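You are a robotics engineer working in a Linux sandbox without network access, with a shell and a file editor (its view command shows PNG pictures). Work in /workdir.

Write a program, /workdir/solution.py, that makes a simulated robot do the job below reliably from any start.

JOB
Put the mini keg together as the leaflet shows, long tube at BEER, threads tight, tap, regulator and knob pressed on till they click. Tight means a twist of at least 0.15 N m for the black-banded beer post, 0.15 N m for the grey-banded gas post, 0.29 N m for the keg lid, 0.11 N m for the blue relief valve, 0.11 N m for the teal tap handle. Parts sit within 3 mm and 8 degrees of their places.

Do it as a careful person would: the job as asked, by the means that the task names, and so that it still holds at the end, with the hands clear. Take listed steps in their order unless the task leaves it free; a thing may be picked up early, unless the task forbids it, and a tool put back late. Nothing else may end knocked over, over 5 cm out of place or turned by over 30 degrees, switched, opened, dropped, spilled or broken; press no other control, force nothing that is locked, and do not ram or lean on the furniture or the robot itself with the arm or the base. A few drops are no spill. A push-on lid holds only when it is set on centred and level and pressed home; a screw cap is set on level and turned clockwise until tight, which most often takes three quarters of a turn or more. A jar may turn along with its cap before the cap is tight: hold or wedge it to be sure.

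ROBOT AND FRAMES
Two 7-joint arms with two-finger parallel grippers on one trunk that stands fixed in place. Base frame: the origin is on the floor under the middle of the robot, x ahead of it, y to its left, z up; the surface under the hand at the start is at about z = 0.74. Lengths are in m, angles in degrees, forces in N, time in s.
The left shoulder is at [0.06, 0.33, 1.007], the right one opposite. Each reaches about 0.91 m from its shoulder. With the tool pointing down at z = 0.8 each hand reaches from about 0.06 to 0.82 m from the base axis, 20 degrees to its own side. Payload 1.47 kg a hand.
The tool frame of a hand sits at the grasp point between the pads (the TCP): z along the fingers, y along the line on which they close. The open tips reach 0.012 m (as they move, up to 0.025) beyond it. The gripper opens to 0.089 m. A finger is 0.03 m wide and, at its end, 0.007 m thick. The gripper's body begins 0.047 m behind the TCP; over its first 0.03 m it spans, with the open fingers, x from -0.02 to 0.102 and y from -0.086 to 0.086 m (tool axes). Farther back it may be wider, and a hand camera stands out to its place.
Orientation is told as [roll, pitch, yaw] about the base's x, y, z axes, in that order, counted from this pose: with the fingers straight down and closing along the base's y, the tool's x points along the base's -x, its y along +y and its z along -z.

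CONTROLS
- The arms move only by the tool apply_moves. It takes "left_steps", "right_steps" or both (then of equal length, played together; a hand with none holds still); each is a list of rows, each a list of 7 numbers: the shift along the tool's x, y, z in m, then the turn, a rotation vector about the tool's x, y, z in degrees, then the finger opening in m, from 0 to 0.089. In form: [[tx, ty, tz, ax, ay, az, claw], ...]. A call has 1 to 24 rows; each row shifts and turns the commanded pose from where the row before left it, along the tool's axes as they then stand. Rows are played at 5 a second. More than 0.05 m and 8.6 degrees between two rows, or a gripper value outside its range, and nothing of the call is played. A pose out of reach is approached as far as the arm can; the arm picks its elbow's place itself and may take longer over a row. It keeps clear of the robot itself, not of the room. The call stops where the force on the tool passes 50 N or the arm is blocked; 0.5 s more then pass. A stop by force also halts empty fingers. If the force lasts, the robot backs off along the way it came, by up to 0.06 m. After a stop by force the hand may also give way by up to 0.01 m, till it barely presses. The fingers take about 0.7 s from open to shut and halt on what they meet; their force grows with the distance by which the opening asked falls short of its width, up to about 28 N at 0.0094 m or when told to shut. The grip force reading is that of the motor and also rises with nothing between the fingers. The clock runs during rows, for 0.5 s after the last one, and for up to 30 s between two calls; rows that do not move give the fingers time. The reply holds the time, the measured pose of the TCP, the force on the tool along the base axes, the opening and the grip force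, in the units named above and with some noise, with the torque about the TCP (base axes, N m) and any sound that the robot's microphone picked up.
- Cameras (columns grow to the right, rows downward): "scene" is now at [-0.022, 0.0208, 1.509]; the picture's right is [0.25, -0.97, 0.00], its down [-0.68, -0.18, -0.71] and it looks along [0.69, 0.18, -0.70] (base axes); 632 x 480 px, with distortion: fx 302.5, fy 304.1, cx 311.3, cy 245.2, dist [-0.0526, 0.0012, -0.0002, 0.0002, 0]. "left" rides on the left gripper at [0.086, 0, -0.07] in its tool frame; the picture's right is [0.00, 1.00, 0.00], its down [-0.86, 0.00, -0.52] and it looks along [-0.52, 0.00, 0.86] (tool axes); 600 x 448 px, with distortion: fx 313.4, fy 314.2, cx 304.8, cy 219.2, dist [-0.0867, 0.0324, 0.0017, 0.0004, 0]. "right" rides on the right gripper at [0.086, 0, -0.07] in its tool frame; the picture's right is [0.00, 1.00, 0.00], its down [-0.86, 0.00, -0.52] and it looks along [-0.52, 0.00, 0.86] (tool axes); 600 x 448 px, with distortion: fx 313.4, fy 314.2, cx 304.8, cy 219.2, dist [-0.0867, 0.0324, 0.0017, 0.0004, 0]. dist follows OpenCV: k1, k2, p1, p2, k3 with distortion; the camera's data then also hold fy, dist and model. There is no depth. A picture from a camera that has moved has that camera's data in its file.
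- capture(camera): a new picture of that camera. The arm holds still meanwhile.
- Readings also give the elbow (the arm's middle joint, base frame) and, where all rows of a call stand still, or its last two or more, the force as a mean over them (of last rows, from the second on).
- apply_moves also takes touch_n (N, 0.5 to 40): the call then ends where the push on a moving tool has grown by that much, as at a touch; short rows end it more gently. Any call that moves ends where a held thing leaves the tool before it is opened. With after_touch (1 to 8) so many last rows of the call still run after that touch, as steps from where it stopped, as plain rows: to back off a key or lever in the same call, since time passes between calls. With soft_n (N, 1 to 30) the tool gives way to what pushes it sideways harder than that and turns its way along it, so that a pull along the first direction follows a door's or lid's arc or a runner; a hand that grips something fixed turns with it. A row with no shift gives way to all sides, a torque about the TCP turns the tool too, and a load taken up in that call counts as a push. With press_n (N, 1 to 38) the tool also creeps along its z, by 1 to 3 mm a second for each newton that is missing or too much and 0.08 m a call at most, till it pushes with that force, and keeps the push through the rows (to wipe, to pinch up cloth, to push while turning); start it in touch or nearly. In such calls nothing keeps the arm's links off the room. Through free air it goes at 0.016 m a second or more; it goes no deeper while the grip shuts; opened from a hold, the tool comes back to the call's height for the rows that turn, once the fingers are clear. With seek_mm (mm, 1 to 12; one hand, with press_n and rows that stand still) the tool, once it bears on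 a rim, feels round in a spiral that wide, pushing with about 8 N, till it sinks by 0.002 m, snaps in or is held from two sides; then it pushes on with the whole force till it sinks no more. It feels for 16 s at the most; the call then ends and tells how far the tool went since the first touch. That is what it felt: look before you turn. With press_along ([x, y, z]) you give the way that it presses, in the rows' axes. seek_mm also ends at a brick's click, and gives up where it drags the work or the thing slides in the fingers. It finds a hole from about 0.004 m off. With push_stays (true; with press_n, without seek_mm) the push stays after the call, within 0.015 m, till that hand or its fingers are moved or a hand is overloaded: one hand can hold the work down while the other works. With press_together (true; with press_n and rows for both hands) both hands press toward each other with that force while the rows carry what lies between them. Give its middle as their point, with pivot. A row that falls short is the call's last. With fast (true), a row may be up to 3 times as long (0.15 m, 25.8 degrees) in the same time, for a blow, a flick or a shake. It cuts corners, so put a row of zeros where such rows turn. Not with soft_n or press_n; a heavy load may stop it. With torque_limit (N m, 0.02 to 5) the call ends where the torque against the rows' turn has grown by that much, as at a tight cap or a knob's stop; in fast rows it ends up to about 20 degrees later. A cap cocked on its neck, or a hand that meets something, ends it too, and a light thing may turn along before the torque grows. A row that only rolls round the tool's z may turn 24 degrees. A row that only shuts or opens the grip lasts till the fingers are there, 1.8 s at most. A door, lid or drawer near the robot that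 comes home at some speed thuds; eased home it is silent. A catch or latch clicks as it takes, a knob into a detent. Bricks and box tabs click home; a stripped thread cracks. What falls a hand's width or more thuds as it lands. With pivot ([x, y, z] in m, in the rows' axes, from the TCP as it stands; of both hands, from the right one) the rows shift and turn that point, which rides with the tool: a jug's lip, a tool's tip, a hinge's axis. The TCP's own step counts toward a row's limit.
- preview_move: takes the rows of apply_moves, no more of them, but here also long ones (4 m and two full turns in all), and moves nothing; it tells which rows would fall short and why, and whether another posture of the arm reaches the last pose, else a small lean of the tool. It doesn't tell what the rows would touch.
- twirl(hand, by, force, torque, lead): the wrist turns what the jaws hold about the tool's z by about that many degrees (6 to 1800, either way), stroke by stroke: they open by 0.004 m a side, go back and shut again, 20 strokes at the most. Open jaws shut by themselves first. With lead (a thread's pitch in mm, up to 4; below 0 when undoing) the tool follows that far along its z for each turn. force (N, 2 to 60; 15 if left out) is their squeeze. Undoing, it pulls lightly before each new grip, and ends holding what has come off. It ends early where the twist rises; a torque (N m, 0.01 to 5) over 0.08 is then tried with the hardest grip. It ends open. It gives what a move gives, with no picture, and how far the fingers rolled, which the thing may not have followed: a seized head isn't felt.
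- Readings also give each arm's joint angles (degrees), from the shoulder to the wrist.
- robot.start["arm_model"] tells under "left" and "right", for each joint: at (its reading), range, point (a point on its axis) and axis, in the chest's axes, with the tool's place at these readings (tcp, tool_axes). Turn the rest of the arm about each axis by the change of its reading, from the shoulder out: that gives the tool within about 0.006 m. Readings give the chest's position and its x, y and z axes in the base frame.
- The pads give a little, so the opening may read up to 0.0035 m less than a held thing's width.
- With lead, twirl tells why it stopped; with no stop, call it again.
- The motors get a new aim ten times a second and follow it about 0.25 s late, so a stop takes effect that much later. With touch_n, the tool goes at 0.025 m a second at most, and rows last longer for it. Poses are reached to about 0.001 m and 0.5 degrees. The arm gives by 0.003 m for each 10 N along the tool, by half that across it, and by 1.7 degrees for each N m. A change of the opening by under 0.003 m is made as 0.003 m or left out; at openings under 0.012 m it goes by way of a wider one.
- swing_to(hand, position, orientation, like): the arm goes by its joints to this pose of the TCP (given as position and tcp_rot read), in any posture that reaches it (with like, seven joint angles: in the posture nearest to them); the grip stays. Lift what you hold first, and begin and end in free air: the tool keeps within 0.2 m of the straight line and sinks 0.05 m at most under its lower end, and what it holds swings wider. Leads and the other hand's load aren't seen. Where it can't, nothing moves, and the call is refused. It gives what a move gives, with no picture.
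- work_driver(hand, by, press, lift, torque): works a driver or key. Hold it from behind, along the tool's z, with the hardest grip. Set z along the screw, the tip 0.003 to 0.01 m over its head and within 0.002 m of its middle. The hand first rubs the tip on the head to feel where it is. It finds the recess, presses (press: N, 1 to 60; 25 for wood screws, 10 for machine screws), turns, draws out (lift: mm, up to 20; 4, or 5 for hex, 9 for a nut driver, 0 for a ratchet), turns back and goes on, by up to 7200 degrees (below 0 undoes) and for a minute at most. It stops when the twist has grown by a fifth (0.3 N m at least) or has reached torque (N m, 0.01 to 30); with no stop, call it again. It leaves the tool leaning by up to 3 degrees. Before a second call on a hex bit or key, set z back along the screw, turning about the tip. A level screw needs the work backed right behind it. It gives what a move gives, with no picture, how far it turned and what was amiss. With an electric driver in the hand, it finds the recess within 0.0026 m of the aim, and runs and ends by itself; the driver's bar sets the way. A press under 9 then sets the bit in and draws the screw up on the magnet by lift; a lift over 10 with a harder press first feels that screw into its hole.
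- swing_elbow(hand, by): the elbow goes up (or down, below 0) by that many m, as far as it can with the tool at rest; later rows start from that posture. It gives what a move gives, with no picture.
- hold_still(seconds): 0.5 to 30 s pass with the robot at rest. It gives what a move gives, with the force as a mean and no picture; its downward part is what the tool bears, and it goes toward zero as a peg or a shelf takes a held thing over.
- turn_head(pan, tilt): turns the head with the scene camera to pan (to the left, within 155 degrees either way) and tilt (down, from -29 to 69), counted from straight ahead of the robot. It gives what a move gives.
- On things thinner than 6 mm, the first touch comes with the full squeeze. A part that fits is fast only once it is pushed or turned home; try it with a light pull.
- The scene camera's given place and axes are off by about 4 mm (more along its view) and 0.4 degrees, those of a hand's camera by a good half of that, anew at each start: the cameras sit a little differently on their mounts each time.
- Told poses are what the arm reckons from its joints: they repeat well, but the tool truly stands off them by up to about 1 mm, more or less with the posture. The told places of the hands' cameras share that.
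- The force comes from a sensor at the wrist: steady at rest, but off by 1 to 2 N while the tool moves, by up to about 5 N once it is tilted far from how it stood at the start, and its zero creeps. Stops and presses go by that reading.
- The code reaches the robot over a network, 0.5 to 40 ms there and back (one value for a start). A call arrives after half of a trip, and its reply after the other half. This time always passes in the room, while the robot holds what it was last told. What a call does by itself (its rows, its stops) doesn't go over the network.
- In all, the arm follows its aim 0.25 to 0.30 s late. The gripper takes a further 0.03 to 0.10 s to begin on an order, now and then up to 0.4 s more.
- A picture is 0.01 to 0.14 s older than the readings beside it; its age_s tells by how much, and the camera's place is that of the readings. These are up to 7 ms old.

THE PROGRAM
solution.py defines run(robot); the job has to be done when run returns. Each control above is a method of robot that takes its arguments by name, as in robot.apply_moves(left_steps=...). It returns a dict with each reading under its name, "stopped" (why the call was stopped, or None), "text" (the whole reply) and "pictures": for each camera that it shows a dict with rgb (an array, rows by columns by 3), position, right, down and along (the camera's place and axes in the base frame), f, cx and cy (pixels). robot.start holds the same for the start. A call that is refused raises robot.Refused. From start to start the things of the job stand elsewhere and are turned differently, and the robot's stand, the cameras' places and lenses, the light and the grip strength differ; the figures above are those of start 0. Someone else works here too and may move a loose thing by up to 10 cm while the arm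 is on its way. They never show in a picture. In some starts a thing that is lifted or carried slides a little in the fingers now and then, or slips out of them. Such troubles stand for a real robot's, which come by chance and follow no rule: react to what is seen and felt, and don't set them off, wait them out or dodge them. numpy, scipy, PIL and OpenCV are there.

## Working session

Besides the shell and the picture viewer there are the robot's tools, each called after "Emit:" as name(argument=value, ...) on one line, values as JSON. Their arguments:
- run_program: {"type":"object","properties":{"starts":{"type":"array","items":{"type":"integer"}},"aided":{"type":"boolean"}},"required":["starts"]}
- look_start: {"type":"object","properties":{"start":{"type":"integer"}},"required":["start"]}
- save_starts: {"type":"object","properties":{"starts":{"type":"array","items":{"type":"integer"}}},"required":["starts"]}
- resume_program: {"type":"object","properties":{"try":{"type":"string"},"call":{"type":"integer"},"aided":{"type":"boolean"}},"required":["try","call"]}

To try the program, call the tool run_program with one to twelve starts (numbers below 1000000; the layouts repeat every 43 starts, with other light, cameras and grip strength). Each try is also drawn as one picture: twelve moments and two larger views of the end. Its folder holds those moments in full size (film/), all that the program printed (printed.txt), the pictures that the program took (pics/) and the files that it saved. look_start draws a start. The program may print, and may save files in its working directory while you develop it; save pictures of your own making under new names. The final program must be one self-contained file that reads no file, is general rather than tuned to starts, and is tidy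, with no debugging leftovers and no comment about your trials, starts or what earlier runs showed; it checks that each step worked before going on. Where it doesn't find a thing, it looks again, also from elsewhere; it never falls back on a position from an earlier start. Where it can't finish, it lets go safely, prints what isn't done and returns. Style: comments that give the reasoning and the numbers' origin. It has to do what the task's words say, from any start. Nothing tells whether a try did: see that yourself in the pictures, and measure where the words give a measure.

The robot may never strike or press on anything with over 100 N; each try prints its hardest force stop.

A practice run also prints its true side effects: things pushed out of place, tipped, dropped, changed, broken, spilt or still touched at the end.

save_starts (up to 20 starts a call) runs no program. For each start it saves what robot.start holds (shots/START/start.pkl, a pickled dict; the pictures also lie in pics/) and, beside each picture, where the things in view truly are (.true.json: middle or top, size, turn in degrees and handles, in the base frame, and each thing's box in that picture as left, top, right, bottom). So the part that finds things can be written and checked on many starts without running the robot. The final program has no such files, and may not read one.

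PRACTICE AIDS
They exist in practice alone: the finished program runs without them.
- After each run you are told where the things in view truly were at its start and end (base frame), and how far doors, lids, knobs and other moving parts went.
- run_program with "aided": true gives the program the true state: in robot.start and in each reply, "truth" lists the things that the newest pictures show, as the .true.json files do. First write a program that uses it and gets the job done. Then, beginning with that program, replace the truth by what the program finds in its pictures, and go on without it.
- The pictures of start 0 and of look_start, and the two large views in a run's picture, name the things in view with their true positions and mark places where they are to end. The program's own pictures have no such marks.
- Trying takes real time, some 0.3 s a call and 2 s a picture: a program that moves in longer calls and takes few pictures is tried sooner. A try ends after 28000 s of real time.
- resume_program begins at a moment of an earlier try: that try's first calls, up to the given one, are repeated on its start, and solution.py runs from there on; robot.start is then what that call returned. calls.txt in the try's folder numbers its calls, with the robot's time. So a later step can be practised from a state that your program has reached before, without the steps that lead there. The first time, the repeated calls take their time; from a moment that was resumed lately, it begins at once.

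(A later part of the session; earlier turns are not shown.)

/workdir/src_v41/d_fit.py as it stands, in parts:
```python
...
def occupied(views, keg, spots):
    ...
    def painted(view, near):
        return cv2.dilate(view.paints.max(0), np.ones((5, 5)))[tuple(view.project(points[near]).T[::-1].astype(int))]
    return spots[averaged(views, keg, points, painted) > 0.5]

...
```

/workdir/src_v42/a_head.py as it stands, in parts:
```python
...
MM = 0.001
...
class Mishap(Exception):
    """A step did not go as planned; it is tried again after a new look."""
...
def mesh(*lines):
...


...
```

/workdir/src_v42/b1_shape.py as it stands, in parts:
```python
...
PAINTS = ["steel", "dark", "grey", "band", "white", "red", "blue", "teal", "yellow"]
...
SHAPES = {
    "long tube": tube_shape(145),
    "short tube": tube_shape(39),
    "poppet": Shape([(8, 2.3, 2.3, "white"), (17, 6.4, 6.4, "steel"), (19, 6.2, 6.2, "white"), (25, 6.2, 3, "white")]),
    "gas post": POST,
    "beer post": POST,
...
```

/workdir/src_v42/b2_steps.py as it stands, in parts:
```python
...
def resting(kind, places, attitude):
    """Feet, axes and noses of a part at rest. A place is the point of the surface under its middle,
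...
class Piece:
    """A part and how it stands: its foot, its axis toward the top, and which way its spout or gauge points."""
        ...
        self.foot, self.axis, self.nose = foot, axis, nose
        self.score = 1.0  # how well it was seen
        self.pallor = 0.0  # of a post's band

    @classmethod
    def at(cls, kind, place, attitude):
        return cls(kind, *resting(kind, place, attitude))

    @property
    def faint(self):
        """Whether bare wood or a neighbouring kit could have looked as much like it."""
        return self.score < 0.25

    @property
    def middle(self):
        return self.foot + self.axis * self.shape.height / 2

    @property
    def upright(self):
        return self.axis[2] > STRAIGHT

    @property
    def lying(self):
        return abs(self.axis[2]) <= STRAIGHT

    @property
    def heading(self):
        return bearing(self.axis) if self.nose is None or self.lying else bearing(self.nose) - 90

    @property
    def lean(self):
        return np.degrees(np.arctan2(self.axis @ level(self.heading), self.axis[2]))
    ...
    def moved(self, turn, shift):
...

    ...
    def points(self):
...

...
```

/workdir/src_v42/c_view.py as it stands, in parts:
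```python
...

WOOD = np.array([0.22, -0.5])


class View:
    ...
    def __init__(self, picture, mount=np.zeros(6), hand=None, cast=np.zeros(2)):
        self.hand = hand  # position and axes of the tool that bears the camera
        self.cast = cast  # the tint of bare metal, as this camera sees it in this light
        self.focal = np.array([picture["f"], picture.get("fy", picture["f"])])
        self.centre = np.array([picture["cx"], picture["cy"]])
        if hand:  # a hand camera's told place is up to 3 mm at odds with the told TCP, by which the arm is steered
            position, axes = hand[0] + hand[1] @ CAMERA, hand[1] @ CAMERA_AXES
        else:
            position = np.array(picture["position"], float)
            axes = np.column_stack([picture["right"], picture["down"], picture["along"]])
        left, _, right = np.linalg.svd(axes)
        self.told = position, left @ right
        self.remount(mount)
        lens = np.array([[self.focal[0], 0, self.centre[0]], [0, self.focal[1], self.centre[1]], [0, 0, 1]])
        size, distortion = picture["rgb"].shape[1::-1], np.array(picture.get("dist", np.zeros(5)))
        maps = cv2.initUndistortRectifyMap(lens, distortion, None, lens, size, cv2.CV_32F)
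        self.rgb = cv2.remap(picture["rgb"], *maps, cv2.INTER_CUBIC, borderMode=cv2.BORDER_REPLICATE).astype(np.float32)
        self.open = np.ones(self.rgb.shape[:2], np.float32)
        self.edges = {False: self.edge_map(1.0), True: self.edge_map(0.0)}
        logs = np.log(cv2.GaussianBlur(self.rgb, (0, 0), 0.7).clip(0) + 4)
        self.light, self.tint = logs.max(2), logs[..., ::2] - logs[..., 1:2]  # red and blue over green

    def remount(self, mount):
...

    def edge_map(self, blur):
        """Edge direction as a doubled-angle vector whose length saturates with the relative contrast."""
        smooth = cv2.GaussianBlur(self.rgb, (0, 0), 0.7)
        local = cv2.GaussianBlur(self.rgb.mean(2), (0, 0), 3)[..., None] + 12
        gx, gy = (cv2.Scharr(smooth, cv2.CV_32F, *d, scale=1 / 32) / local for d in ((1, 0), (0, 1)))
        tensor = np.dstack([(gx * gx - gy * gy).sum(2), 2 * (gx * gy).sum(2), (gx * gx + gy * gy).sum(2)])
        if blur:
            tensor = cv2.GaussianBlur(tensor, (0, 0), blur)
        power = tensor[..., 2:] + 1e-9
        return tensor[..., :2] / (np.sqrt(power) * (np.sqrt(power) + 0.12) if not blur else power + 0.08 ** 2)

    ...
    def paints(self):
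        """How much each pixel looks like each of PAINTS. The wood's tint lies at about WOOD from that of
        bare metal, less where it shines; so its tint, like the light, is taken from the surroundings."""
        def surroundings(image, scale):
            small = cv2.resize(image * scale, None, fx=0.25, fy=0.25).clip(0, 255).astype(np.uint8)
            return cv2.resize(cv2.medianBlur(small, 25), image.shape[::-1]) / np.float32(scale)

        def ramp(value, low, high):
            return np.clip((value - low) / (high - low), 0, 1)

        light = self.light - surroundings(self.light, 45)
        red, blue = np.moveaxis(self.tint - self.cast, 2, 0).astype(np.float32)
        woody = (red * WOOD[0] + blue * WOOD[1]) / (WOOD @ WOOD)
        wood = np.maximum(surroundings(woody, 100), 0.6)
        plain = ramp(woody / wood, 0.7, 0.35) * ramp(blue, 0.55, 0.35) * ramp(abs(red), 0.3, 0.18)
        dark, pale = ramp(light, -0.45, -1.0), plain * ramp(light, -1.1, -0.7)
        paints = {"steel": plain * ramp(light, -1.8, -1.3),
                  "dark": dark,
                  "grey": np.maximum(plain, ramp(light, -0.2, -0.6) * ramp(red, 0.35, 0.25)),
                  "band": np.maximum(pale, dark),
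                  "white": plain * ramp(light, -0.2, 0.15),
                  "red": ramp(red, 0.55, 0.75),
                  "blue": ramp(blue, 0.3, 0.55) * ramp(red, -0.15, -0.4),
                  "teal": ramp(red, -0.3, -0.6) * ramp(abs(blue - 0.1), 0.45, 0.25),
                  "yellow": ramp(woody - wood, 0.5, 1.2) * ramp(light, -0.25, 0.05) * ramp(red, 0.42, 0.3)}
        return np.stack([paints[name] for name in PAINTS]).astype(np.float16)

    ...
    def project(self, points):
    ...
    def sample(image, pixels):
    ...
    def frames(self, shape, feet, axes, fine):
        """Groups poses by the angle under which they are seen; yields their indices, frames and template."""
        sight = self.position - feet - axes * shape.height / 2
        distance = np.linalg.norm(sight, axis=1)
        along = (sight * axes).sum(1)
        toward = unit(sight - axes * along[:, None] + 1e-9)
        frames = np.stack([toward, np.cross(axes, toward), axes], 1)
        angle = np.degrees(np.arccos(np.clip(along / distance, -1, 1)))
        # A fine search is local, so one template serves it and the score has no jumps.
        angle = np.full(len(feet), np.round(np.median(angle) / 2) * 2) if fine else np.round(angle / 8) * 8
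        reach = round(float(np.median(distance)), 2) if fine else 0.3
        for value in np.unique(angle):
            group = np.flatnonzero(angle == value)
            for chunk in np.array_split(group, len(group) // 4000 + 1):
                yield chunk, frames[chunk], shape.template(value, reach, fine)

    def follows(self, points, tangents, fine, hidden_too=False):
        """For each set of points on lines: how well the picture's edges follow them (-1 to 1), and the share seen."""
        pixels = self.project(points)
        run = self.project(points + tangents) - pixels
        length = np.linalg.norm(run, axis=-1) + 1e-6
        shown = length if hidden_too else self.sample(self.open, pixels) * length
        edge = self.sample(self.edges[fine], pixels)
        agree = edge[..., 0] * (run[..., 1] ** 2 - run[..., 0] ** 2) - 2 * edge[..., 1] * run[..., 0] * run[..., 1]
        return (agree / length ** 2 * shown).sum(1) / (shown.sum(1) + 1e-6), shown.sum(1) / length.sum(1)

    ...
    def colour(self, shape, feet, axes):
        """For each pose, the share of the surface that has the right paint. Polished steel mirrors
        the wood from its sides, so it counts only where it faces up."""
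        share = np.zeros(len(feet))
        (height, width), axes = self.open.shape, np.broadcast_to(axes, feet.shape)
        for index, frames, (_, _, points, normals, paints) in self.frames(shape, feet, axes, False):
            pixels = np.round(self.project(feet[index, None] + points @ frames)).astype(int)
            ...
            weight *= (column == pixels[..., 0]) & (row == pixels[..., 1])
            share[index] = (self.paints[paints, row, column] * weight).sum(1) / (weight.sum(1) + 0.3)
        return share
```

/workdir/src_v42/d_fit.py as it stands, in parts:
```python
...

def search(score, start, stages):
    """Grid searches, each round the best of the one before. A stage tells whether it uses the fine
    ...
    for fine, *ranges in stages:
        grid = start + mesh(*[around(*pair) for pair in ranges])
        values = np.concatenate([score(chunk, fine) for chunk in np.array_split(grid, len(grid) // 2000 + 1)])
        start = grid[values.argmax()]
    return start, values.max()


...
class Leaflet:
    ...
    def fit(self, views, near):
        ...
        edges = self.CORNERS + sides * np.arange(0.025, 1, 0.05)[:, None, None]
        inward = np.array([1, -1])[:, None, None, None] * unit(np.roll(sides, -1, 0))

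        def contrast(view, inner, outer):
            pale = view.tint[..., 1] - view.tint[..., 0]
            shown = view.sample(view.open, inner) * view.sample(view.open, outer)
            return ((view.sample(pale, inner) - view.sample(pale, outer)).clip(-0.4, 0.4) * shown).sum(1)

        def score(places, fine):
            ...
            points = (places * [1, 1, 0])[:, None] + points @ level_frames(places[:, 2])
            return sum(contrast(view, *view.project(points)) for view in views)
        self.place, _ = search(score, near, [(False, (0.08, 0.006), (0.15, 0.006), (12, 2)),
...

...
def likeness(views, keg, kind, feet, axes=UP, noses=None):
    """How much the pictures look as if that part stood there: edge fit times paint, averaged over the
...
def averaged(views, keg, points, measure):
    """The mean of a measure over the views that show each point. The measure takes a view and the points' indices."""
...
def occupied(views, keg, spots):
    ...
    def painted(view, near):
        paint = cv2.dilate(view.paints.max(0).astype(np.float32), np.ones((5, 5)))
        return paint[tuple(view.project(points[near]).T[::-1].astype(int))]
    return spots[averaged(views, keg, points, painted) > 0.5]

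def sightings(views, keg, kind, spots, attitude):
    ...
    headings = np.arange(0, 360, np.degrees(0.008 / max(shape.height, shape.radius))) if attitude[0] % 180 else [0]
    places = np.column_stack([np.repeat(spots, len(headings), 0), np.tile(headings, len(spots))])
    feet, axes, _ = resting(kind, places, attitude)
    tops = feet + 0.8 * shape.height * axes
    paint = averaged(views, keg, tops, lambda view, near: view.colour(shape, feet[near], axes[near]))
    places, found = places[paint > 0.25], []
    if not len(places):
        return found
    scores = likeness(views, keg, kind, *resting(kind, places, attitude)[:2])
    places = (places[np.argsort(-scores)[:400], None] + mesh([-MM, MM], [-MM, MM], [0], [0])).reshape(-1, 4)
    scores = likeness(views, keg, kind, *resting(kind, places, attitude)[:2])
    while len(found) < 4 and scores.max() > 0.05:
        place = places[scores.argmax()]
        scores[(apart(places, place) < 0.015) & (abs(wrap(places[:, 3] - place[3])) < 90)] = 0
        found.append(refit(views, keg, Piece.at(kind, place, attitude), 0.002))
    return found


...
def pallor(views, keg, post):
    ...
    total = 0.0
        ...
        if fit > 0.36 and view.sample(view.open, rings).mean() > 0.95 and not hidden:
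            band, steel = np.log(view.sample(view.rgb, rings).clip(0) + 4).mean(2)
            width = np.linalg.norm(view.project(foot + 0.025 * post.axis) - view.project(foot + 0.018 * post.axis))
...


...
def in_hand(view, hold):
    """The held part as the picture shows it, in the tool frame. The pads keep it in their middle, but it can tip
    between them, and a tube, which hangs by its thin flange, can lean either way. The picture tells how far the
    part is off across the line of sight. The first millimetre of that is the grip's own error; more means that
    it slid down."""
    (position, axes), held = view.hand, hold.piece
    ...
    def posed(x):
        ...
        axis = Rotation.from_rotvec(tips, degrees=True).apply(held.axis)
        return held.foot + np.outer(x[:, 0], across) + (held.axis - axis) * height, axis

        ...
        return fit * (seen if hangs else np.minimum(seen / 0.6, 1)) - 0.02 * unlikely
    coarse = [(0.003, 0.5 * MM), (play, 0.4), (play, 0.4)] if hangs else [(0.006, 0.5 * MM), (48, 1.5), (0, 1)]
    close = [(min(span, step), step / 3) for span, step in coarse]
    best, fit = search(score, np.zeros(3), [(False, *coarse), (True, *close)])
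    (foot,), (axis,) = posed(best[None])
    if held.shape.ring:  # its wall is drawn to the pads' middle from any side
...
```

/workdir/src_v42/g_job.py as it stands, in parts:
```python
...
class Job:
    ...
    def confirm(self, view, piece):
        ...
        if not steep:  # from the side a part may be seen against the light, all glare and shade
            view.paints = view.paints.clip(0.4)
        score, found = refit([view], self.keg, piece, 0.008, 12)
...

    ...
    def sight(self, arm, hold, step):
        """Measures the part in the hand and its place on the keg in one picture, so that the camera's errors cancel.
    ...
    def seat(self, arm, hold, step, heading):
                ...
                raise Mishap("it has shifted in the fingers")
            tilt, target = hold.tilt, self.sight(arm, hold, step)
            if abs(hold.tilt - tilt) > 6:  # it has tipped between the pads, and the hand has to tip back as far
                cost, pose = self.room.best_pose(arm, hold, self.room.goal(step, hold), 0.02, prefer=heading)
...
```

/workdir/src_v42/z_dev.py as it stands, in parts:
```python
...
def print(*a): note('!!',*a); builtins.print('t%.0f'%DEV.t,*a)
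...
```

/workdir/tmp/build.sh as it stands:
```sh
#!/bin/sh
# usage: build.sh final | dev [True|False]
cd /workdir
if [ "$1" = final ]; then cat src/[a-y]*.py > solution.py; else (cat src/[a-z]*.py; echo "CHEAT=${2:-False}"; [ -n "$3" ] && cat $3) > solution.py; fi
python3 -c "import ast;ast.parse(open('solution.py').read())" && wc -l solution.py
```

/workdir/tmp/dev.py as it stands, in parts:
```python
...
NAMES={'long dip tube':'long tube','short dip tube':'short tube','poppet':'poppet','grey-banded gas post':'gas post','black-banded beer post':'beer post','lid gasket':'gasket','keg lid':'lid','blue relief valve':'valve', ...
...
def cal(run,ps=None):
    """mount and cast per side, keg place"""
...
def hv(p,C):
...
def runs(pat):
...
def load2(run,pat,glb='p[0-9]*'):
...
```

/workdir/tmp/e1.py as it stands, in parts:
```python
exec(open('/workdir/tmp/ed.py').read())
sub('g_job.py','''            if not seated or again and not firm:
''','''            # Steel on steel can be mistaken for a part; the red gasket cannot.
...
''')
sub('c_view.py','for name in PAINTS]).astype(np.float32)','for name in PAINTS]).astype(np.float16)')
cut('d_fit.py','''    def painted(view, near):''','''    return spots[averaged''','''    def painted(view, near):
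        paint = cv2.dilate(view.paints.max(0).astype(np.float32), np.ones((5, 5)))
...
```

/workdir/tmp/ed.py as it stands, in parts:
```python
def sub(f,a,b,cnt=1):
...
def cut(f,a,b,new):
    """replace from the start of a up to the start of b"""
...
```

View /workdir/tmp/a.png

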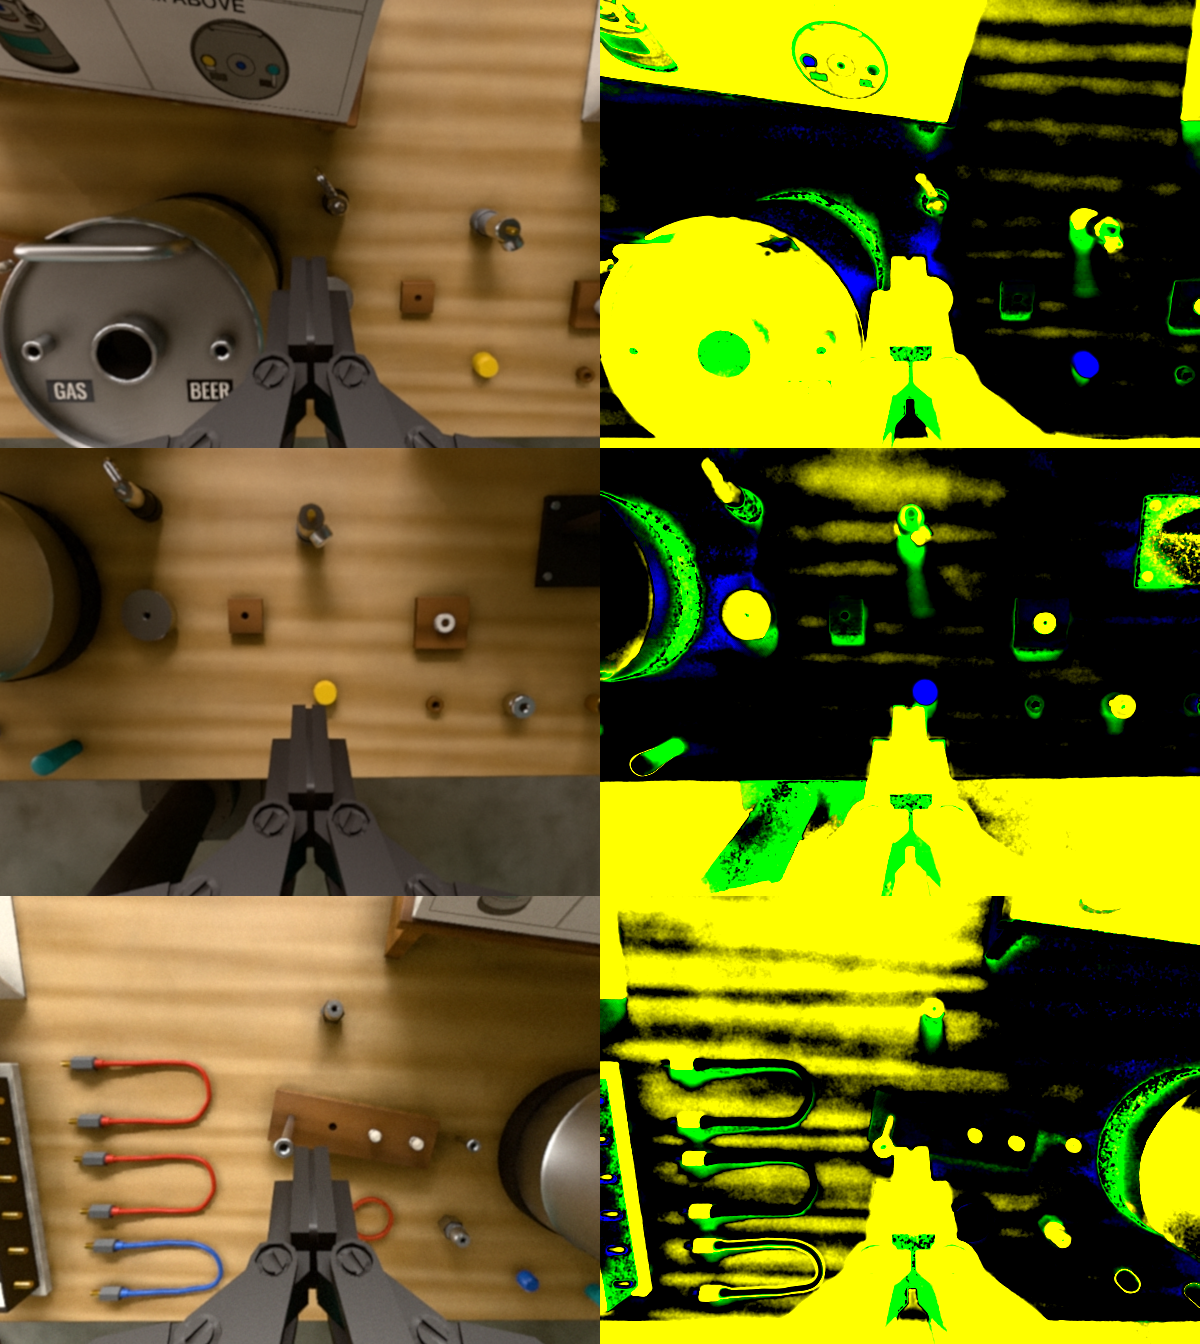

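```bash
cd /workdir && rm -rf src_v43 && cp -r src src_v43 && python3 - <<'E'
exec(open('tmp/ed.py').read())
f='c_view.py'
sub(f,'''WOOD = np.array([0.22, -0.5])
''','''WOOD = np.array([0.22, -0.5])
EDGE_UNIT = 10000  # some twenty pictures are used together, so their maps are kept as small whole numbers
''')
sub(f,'''cv2.INTER_CUBIC, borderMode=cv2.BORDER_REPLICATE).astype(np.float32)
''','''cv2.INTER_CUBIC, borderMode=cv2.BORDER_REPLICATE)
''')
sub(f,'''        self.edges = {False: self.edge_map(1.0), True: self.edge_map(0.0)}
        logs = np.log(cv2.GaussianBlur(self.rgb, (0, 0), 0.7).clip(0) + 4)
        self.light, self.tint = logs.max(2), logs[..., ::2] - logs[..., 1:2]  # red and blue over green
''','''        self.edges = {fine: (self.edge_map(fine) * EDGE_UNIT).astype(np.int16) for fine in (False, True)}
''')
sub(f,'''    def edge_map(self, blur):
''','''    @property
    def smooth(self):
        return cv2.GaussianBlur(self.rgb.astype(np.float32), (0, 0), 0.7)

    @property
    def light(self):
        return np.log(self.smooth.max(2) + 4)

    @property
    def tint(self):
        """Red and blue over green."""
        logs = np.log(self.smooth + 4)
        return logs[..., ::2] - logs[..., 1:2]

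    def edge_map(self, fine):
''')
sub(f,'''        smooth = cv2.GaussianBlur(self.rgb, (0, 0), 0.7)
        local = cv2.GaussianBlur(self.rgb.mean(2), (0, 0), 3)[..., None] + 12
        gx, gy = (cv2.Scharr(smooth, cv2.CV_32F''','''        local = cv2.GaussianBlur(self.rgb.mean(2, dtype=np.float32), (0, 0), 3)[..., None] + 12
        gx, gy = (cv2.Scharr(self.smooth, cv2.CV_32F''')
sub(f,'''        if blur:
            tensor = cv2.GaussianBlur(tensor, (0, 0), blur)
''','''        if not fine:
            tensor = cv2.GaussianBlur(tensor, (0, 0), 1.0)
''')
sub(f,'(np.sqrt(power) + 0.12) if not blur else','(np.sqrt(power) + 0.12) if fine else')
sub(f,'''"""How much each pixel looks like each of PAINTS. The wood's tint lies at about WOOD from that of
        bare metal, less''','''"""How much each pixel looks like each of PAINTS, in per cent. The wood's tint lies at about WOOD from
        that of bare metal, less''')
sub(f,'''less where it shines; so its tint, like the light, is taken from the surroundings."""''','''less where it shines; so it is taken from the surroundings, like the light."""''')
sub(f,'return np.stack([paints[name] for name in PAINTS]).astype(np.float16)','return np.stack([np.round(paints[name] * 100).astype(np.uint8) for name in PAINTS])')
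sub(f,'edge = self.sample(self.edges[fine], pixels)','edge = self.sample(self.edges[fine], pixels) / EDGE_UNIT')
sub(f,'share[index] = (self.paints[paints, row, column] * weight).sum(1) / (weight.sum(1) + 0.3)','share[index] = (self.paints[paints, row, column] * weight).sum(1) / (weight.sum(1) + 0.3) / 100')
sub(f,'np.array_split(group, len(group) // 4000 + 1)','np.array_split(group, len(group) // 1000 + 1)')
f='d_fit.py'
sub(f,'''def search(score, start, stages):''','''def batched(score, rows, size, *arguments):
    """Scores the rows so many at a time, to save memory."""
    return np.concatenate([score(batch, *arguments) for batch in np.array_split(rows, len(rows) // size + 1)])


def search(score, start, stages):''')
sub(f,'np.concatenate([score(chunk, fine) for chunk in np.array_split(grid, len(grid) // 2000 + 1)])','batched(score, grid, 1000, fine)')
sub(f,'''        def contrast(view, inner, outer):
            pale = view.tint[..., 1] - view.tint[..., 0]
''','''        pales = [np.diff(view.tint)[..., 0] for view in views]

        def contrast(view, pale, inner, outer):
''')
sub(f,'''(np.roll(sides, -1, 0))

        pales''','''(np.roll(sides, -1, 0))
        pales''')
sub(f,'sum(contrast(view, *view.project(points)) for view in views)','sum(contrast(view, pale, *view.project(points)) for view, pale in zip(views, pales))')
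sub(f,'''        paint = cv2.dilate(view.paints.max(0).astype(np.float32), np.ones((5, 5)))
        return paint[tuple(view.project(points[near]).T[::-1].astype(int))]
    return spots[averaged(views, keg, points, painted) > 0.5]''','''        return cv2.dilate(view.paints.max(0), np.ones((5, 5)))[tuple(view.project(points[near]).T[::-1].astype(int))]
    return spots[averaged(views, keg, points, painted) > 50]''')
sub(f,'''    places = np.column_stack([np.repeat(spots, len(headings), 0), np.tile(headings, len(spots))])
    feet, axes, _ = resting(kind, places, attitude)
    tops = feet + 0.8 * shape.height * axes
    paint = averaged(views, keg, tops, lambda view, near: view.colour(shape, feet[near], axes[near]))
    places, found = places[paint > 0.25], []
    if not len(places):
        return found
    scores = likeness(views, keg, kind, *resting(kind, places, attitude)[:2])
    places = (places[np.argsort(-scores)[:400], None] + mesh([-MM, MM], [-MM, MM], [0], [0])).reshape(-1, 4)
    scores = likeness(views, keg, kind, *resting(kind, places, attitude)[:2])
''','''    places = np.column_stack([np.repeat(spots, len(headings), 0), np.tile(headings, len(spots))])

    def paint(batch):
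        feet, axes, _ = resting(kind, batch, attitude)
        tops = feet + 0.8 * shape.height * axes
        return averaged(views, keg, tops, lambda view, near: view.colour(shape, feet[near], axes[near]))

    def score(batch):
        return likeness(views, keg, kind, *resting(kind, batch, attitude)[:2])
    places, found = places[batched(paint, places, 30000) > 0.25], []
    if not len(places):
        return found
    best = np.argsort(-batched(score, places, 30000))[:400]
    places = (places[best, None] + mesh([-MM, MM], [-MM, MM], [0], [0])).reshape(-1, 4)
    scores = score(places)
''')
sub(f,'np.log(view.sample(view.rgb, rings).clip(0) + 4).mean(2)','np.log(view.sample(view.rgb, rings) + 4.0).mean(2)')
sub('g_job.py','view.paints.clip(0.4)','view.paints.clip(40)')
E
sed -n 1,75p src/c_view.py; awk 'length>120{print FILENAME": "FNR}' src/[a-y]*.py; sed -i 's/>330e6/>150e6/' tmp/t102.py; (time python3 tmp/t102.py 046_start131) 2>&1 | tail -30;  (time python3 tmp/t102.py 046_start130) 2>&1 | tail -30
```

```text
# ---------------------------------------------------------------------------------------------- pictures

WOOD = np.array([0.22, -0.5])
EDGE_UNIT = 10000  # some twenty pictures are used together, so their maps are kept as small whole numbers


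class View:
    """One picture, freed of its distortion, with maps of edge direction and of paint."""

    def __init__(self, picture, mount=np.zeros(6), hand=None, cast=np.zeros(2)):
        self.hand = hand  # position and axes of the tool that bears the camera
        self.cast = cast  # the tint of bare metal, as this camera sees it in this light
        self.focal = np.array([picture["f"], picture.get("fy", picture["f"])])
        self.centre = np.array([picture["cx"], picture["cy"]])
        if hand:  # a hand camera's told place is up to 3 mm at odds with the told TCP, by which the arm is steered
            position, axes = hand[0] + hand[1] @ CAMERA, hand[1] @ CAMERA_AXES
        else:
            position = np.array(picture["position"], float)
            axes = np.column_stack([picture["right"], picture["down"], picture["along"]])
        left, _, right = np.linalg.svd(axes)
        self.told = position, left @ right
        self.remount(mount)
        lens = np.array([[self.focal[0], 0, self.centre[0]], [0, self.focal[1], self.centre[1]], [0, 0, 1]])
        size, distortion = picture["rgb"].shape[1::-1], np.array(picture.get("dist", np.zeros(5)))
        maps = cv2.initUndistortRectifyMap(lens, distortion, None, lens, size, cv2.CV_32F)
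        self.rgb = cv2.remap(picture["rgb"], *maps, cv2.INTER_CUBIC, borderMode=cv2.BORDER_REPLICATE)
        self.open = np.ones(self.rgb.shape[:2], np.float32)
        self.edges = {fine: (self.edge_map(fine) * EDGE_UNIT).astype(np.int16) for fine in (False, True)}

    def remount(self, mount):
        """Applies the mount's error: a shift and a turn in the camera's own axes."""
        position, axes = self.told
        self.position = position + axes @ mount[:3]
        self.axes = axes @ Rotation.from_rotvec(mount[3:]).as_matrix()

    @property
    def smooth(self):
        return cv2.GaussianBlur(self.rgb.astype(np.float32), (0, 0), 0.7)

    @property
    def light(self):
        return np.log(self.smooth.max(2) + 4)

    @property
    def tint(self):
        """Red and blue over green."""
        logs = np.log(self.smooth + 4)
        return logs[..., ::2] - logs[..., 1:2]

    def edge_map(self, fine):
        """Edge direction as a doubled-angle vector whose length saturates with the relative contrast."""
        local = cv2.GaussianBlur(self.rgb.mean(2, dtype=np.float32), (0, 0), 3)[..., None] + 12
        gx, gy = (cv2.Scharr(self.smooth, cv2.CV_32F, *d, scale=1 / 32) / local for d in ((1, 0), (0, 1)))
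        tensor = np.dstack([(gx * gx - gy * gy).sum(2), 2 * (gx * gy).sum(2), (gx * gx + gy * gy).sum(2)])
        if not fine:
            tensor = cv2.GaussianBlur(tensor, (0, 0), 1.0)
        power = tensor[..., 2:] + 1e-9
        return tensor[..., :2] / (np.sqrt(power) * (np.sqrt(power) + 0.12) if fine else power + 0.08 ** 2)

    @cached_property
    def detail(self):
        """The light without its slow changes."""
        return self.light - cv2.GaussianBlur(self.light, (0, 0), 6)

    @cached_property
    def paints(self):
        """How much each pixel looks like each of PAINTS, in per cent. The wood's tint lies at about WOOD from
        that of bare metal, less where it shines; so it is taken from the surroundings, like the light."""
        def surroundings(image, scale):
            small = cv2.resize(image * scale, None, fx=0.25, fy=0.25).clip(0, 255).astype(np.uint8)
            return cv2.resize(cv2.medianBlur(small, 25), image.shape[::-1]) / np.float32(scale)

        def ramp(value, low, high):
rss0 108
spot peak 23 now 0 rss 195
follow peak 60 now 3 rss 231
leaflet peak 32 now 3 rss 231
stock peak 105 now 38 rss 292
plan peak 42 now 38 rss 292

real	2m26.120s
user	2m27.696s
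sys	0m0.728s
rss0 187
spot peak 23 now 0 rss 196
follow peak 60 now 3 rss 230
leaflet peak 32 now 3 rss 230
stock peak 69 now 38 rss 238
plan peak 42 now 38 rss 238

real	0m36.949s
user	0m38.503s
sys	0m0.858s
```

```bash
cd /workdir && python3 - <<'E'
exec(open('tmp/ed.py').read())
f='d_fit.py'
sub(f,'''part is off across the line of sight. The first millimetre of that is the grip's own error; more means that
    it slid down."""''','''part is off across the line of sight. The first millimetre of that is the grip's own error; more means that
    it slid down. One that hardly shows there is also sought along its axis, as far as it can have slid."""''')
sub(f,"return held.foot + np.outer(x[:, 0], across) + (held.axis - axis) * height, axis","return held.foot + np.outer(x[:, 0], across) + held.axis * height - axis * (height + x[:, 3:]), axis")
cut(f,"    coarse = [(0.003, 0.5 * MM), (play, 0.4)","    (foot,), (axis,) = posed(best[None])",'''
    def seek(slid, *coarse):
        close = [(min(span, step), step / 3) for span, step in coarse]
        return search(score, np.array([0, 0, 0, slid]), [(False, *coarse), (True, *close)])
    ranges = [(0.003, 0.5 * MM), (play, 0.4), (play, 0.4)] if hangs else [(0.006, 0.5 * MM), (48, 1.5), (0, 1)]
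    (best, fit), room = seek(0, *ranges, (0, 1)), held.shape.height - height
    DBG.append(fit)
    if room > 0.015 and not hangs:
        far, far_fit = seek(room / 2, (0.002, MM), (48, 3), (0, 1), (room / 2, 1.5 * MM))
        DBG.extend([far_fit,far])
        if fit < 0.25 and far_fit > fit+0.05: best, fit = far, far_fit
''')
E
sed -n '/^def in_hand/,/^def refit/p' src/d_fit.py | tail -42; cat tmp/ed.py; cat > tmp/t115.py <<'E'
exec(open('/workdir/tmp/dev.py').read())
import types
from multiprocessing import Pool
def one(run):
    global DBG
    C=cal(run,[p for p in load2(run,'',"p0[01]*") if int(p['no'])<=15]); out=[]
    for p in load2(run,'^\\d+ sight'):
        if not p.get('held') or p.get('lowest') is None: continue
        kind,foot,axis,nose=p['held']
        v=hv(p,C); pos,axes=v.hand; DBG=[]
        q=in_hand(v,types.SimpleNamespace(piece=Piece(kind,foot,axis,nose),lowest=p['lowest'])).moved(axes,pos)
        T=[t for t in p['truth'] or [] if NAMES.get(t['name'])==kind and np.linalg.norm(np.array(t['centre'])-q.middle)<0.04]
        mid=q.middle+(0 if q.nose is None else q.nose*{'tap':0.016,'regulator':0.0045}[kind])
        e=(np.array(T[0]['centre'])-mid)*1000 if T else np.zeros(3)
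        out.append((run,p['no'],kind,DBG,e,T[0]['tilt'] if T else -1,np.degrees(np.arccos(min(1,q.axis[2])))))
    return out
if __name__=='__main__':
    cv2.setNumThreads(1); rows=[]
    with Pool(2) as P:
        for o in P.imap(one,sum([runs(a) for a in sys.argv[1:]],[])): rows+=o
    for r in rows:
        d=r[3]
        if len(d)>1 and (d[0]<0.25 or d[1]>d[0]+0.03): print(*r[:3],'fit %.2f far %.2f'%(d[0],d[1]),(d[2]*[1000,1,1,1000]).round(1),'err',r[4].round(1),'tilt',r[5],'%.0f'%r[6])
    for k in SHAPES:
        a=np.sort([r[3][0] for r in rows if r[2]==k]); print(k,len(a),a[:4].round(2),'%.2f'%np.median(a))
E
timeout 560 python3 tmp/t115.py '037_*' '04[0456]_*'
```

```text
    across = along if hangs else unit(np.cross([0, 1, 0], held.middle - CAMERA))
    near_side = along * np.sign(along @ (CAMERA - held.foot))
    # Seen from straight above, the flange hides a tube's end, and with that its lean.
    play = 8 if abs(along @ (unit(held.foot - CAMERA) - unit(held.middle - CAMERA))) > 0.03 else 0

    def posed(x):
        tips = np.outer(x[:, 1], [0, 1, 0]) + np.outer(x[:, 2], along)
        axis = Rotation.from_rotvec(tips, degrees=True).apply(held.axis)
        return held.foot + np.outer(x[:, 0], across) + held.axis * height - axis * (height + x[:, 3:]), axis

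    def score(x, fine):
        feet, axis = posed(x)
        feet = position + feet @ axes.T
        fit, seen = view.match(held.shape, feet, axis @ axes.T, fine)
        if hangs:  # a tube's end is little of its outline, but it alone tells the lean toward the camera
            out = level(np.linspace(-60, 60, 7)) @ [near_side, [0, 1, 0], [0, 0, 0]] @ axes.T
            fit += 0.3 * view.follows(feet[:, None] + 3.8 * MM * out, np.cross(axes @ held.axis, out) * MM, fine)[0]
        unlikely = abs(x[:, 0]) / 0.002 + np.hypot(x[:, 1], x[:, 2]).clip(0, 12) / 2
        return fit * (seen if hangs else np.minimum(seen / 0.6, 1)) - 0.02 * unlikely

    def seek(slid, *coarse):
        close = [(min(span, step), step / 3) for span, step in coarse]
        return search(score, np.array([0, 0, 0, slid]), [(False, *coarse), (True, *close)])
    ranges = [(0.003, 0.5 * MM), (play, 0.4), (play, 0.4)] if hangs else [(0.006, 0.5 * MM), (48, 1.5), (0, 1)]
    (best, fit), room = seek(0, *ranges, (0, 1)), held.shape.height - height
    DBG.append(fit)
    if room > 0.015 and not hangs:
        far, far_fit = seek(room / 2, (0.002, MM), (48, 3), (0, 1), (room / 2, 1.5 * MM))
        DBG.extend([far_fit,far])
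        if fit < 0.25 and far_fit > fit+0.05: best, fit = far, far_fit
    (foot,), (axis,) = posed(best[None])
    if held.shape.ring:  # its wall is drawn to the pads' middle from any side
        foot = foot - across * best[0]
    elif not hangs:
        sideways, downward = along @ across, -held.axis @ across
        slide = max(best[0] - sideways * MM, 0) * max(downward, 0) / (downward ** 2 + 0.05)
        offset = (best[0] - slide * downward) * sideways / (sideways ** 2 + 0.1)
        foot += along * offset - held.axis * slide - across * best[0]
    return Piece(held.kind, foot, axis, held.nose) if fit > 0.2 else held


def refit(views, keg, piece, span, turn=180):
def sub(f,a,b,cnt=1):
    f='/workdir/src/'+f; s=open(f).read(); assert a in s,(f,a); open(f,'w').write(s.replace(a,b,cnt))
def cut(f,a,b,new):
    """replace from the start of a up to the start of b"""
    f='/workdir/src/'+f; s=open(f).read(); i=s.index(a); j=s.index(b,i+1) if b else len(s); open(f,'w').write(s[:i]+new+s[j:])
040_start72 033 beer post fit 0.44 far 0.48 [ 0.   0.   0.  -1.2] err [2.8 2.2 0.2] tilt 0 1
044_start114 051 regulator fit 0.53 far 0.56 [-0.3  1.   0.   1.7] err [-0.2  0.1 -2. ] tilt 2 0
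045_start109 055 handle fit 0.51 far 0.55 [ 0.  0.  0. -1.] err [-1.4  6.9  2.4] tilt 7 4
046_start132 068 regulator fit 0.09 far 0.41 [-1.  22.   0.  12.2] err [-1.  -0.4 -4.4] tilt 27 22
046_start132 070 regulator fit 0.13 far 0.40 [-3.  18.   0.  14.2] err [ 0.2 -0.5 -2.6] tilt 22 18
046_start132 071 regulator fit 0.14 far 0.39 [-2.3 23.   0.  13.2] err [ 0.4 -0.4 -2.1] tilt 25 23
046_start132 072 regulator fit 0.07 far 0.43 [-2.3 25.   0.  12.7] err [ 0.8 -0.7 -2.1] tilt 27 25
046_start132 074 regulator fit 0.23 far 0.38 [-1.  16.   0.  10.7] err [-0.3 -1.4 -3.4] tilt 19 16
long tube 39 [0.33 0.35 0.35 0.37] 0.49
short tube 37 [0.35 0.35 0.36 0.36] 0.41
poppet 74 [0.08 0.08 0.11 0.14] 0.30
gas post 44 [0.33 0.33 0.36 0.36] 0.40
beer post 39 [0.37 0.37 0.37 0.38] 0.44
gasket 37 [0.46 0.46 0.49 0.49] 0.53
lid 37 [0.27 0.43 0.43 0.45] 0.50
valve 37 [0.57 0.59 0.61 0.61] 0.64
tap 37 [0.26 0.28 0.28 0.29] 0.46
regulator 42 [0.07 0.09 0.13 0.14] 0.54
handle 46 [0.33 0.37 0.39 0.42] 0.52
knob 37 [0.46 0.47 0.48 0.5 ] 0.57
```

```bash
cd /workdir && python3 - <<'E'
exec(open('tmp/ed.py').read())
f='d_fit.py'
cut(f,"    DBG.append(fit)\n","    (foot,), (axis,) = posed(best[None])",'''    if fit < 0.25 and room > 0.015 and not hangs:
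        far = seek(room / 2, (0.002, MM), (48, 3), (0, 1), (room / 2, 1.5 * MM))
        best, fit = far if far[1] > fit else (best, fit)
''')
sub('g_job.py','''            tilt, target = hold.tilt, self.sight(arm, hold, step)
''','''            foot, tilt, target = hold.piece.foot, hold.tilt, self.sight(arm, hold, step)
            if (foot - hold.piece.foot) @ hold.piece.axis > 0.009:  # too loose a hold to press or turn it with
                raise Mishap("it has slid down in the fingers")
''')
E
sed -i 's/d=r\[3\]/d=[0]/; s/a=np.sort(\[r\[3\]\[0\] for r in rows if r\[2\]==k\])/a=np.sort([-np.linalg.norm(r[4]) for r in rows if r[2]==k])/' tmp/t115.py; timeout 300 python3 tmp/t115.py '04[0456]_*'; timeout 250 python3 tmp/t40.py all '046_*'; awk 'length>120{print FILENAME": "FNR}' src/[a-y]*.py
```

```text
long tube 31 [-2.7  -2.12 -1.99 -1.8 ] -0.97
short tube 29 [-3.2  -1.81 -1.69 -1.68] -0.79
poppet 58 [-1.78 -1.73 -1.71 -1.7 ] -0.98
gas post 30 [-3.35 -2.73 -2.33 -1.82] -0.93
beer post 31 [-3.57 -2.67 -2.5  -2.46] -1.20
gasket 29 [-1.75 -1.66 -1.64 -1.59] -1.23
lid 29 [-2.34 -1.86 -1.76 -1.58] -1.11
valve 29 [-2.09 -1.7  -1.69 -1.5 ] -1.02
tap 29 [-1.75 -1.55 -1.48 -1.44] -0.91
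regulator 34 [-4.49 -3.64 -2.71 -2.38] -1.05
handle 38 [-18.24 -18.24  -9.52  -7.5 ] -1.52
knob 29 [-2.63 -2.4  -1.8  -1.72] -1.23
long tube 6 score min 0.41 med 0.43 err med 0.7 max 1.6  [-1. -1. -1. -1. -1. -1.]
short tube 5 score min 0.31 med 0.39 err med 0.6 max 1.5  [-1. -1. -1. -1. -1.]
poppet 12 score min 0.32 med 0.50 err med 1.4 max 2.3  [-1. -1. -1. -1. -1. -1. -1. -1.]
gas post 10 score min 0.42 med 0.45 err med 0.7 max 1.8  [-1. -1. -1. -1. -1. -1. -1. -1.]
beer post 10 score min 0.22 med 0.45 err med 1.0 max 2.3  [-1. -1. -1. -1. -1. -1. -1. -1.]
gasket 6 score min 0.51 med 0.59 err med 0.4 max 0.9  [-1. -1. -1. -1. -1. -1.]
lid 10 score min 0.40 med 0.51 err med 0.7 max 1.3  [-1. -1. -1. -1. -1. -1. -1. -1.]
valve 10 score min 0.52 med 0.59 err med 0.9 max 1.6  [-1. -1. -1. -1. -1. -1. -1. -1.]
tap 6 score min 0.25 med 0.33 err med 0.8 max 1.6 [ 0. -1.  0.  3.  0. -1.] [-1. -1. -1. -1. -1. -1.]
regulator 8 score min 0.29 med 0.42 err med 0.5 max 1.1 [ 2. -1. -1.  0.  0. -2.  0.  2.] [-1. -1. -1. -1. -1. -1. -1. -1.]
handle 8 score min 0.38 med 0.54 err med 1.5 max 2.3  [-1. -1. -1. -1. -1. -1. -1. -1.]
knob 6 score min 0.42 med 0.49 err med 0.9 max 1.4  [-1. -1. -1. -1. -1. -1.]
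```

```bash
cd /workdir && rm -rf src_v44 && cp -r src src_v44 && sh tmp/build.sh dev False; free -m
```

```text
2425 solution.py
               total        used        free      shared  buff/cache   available
Mem:            3984         419        1749          13        2077        3565
Swap:              0           0           0
```

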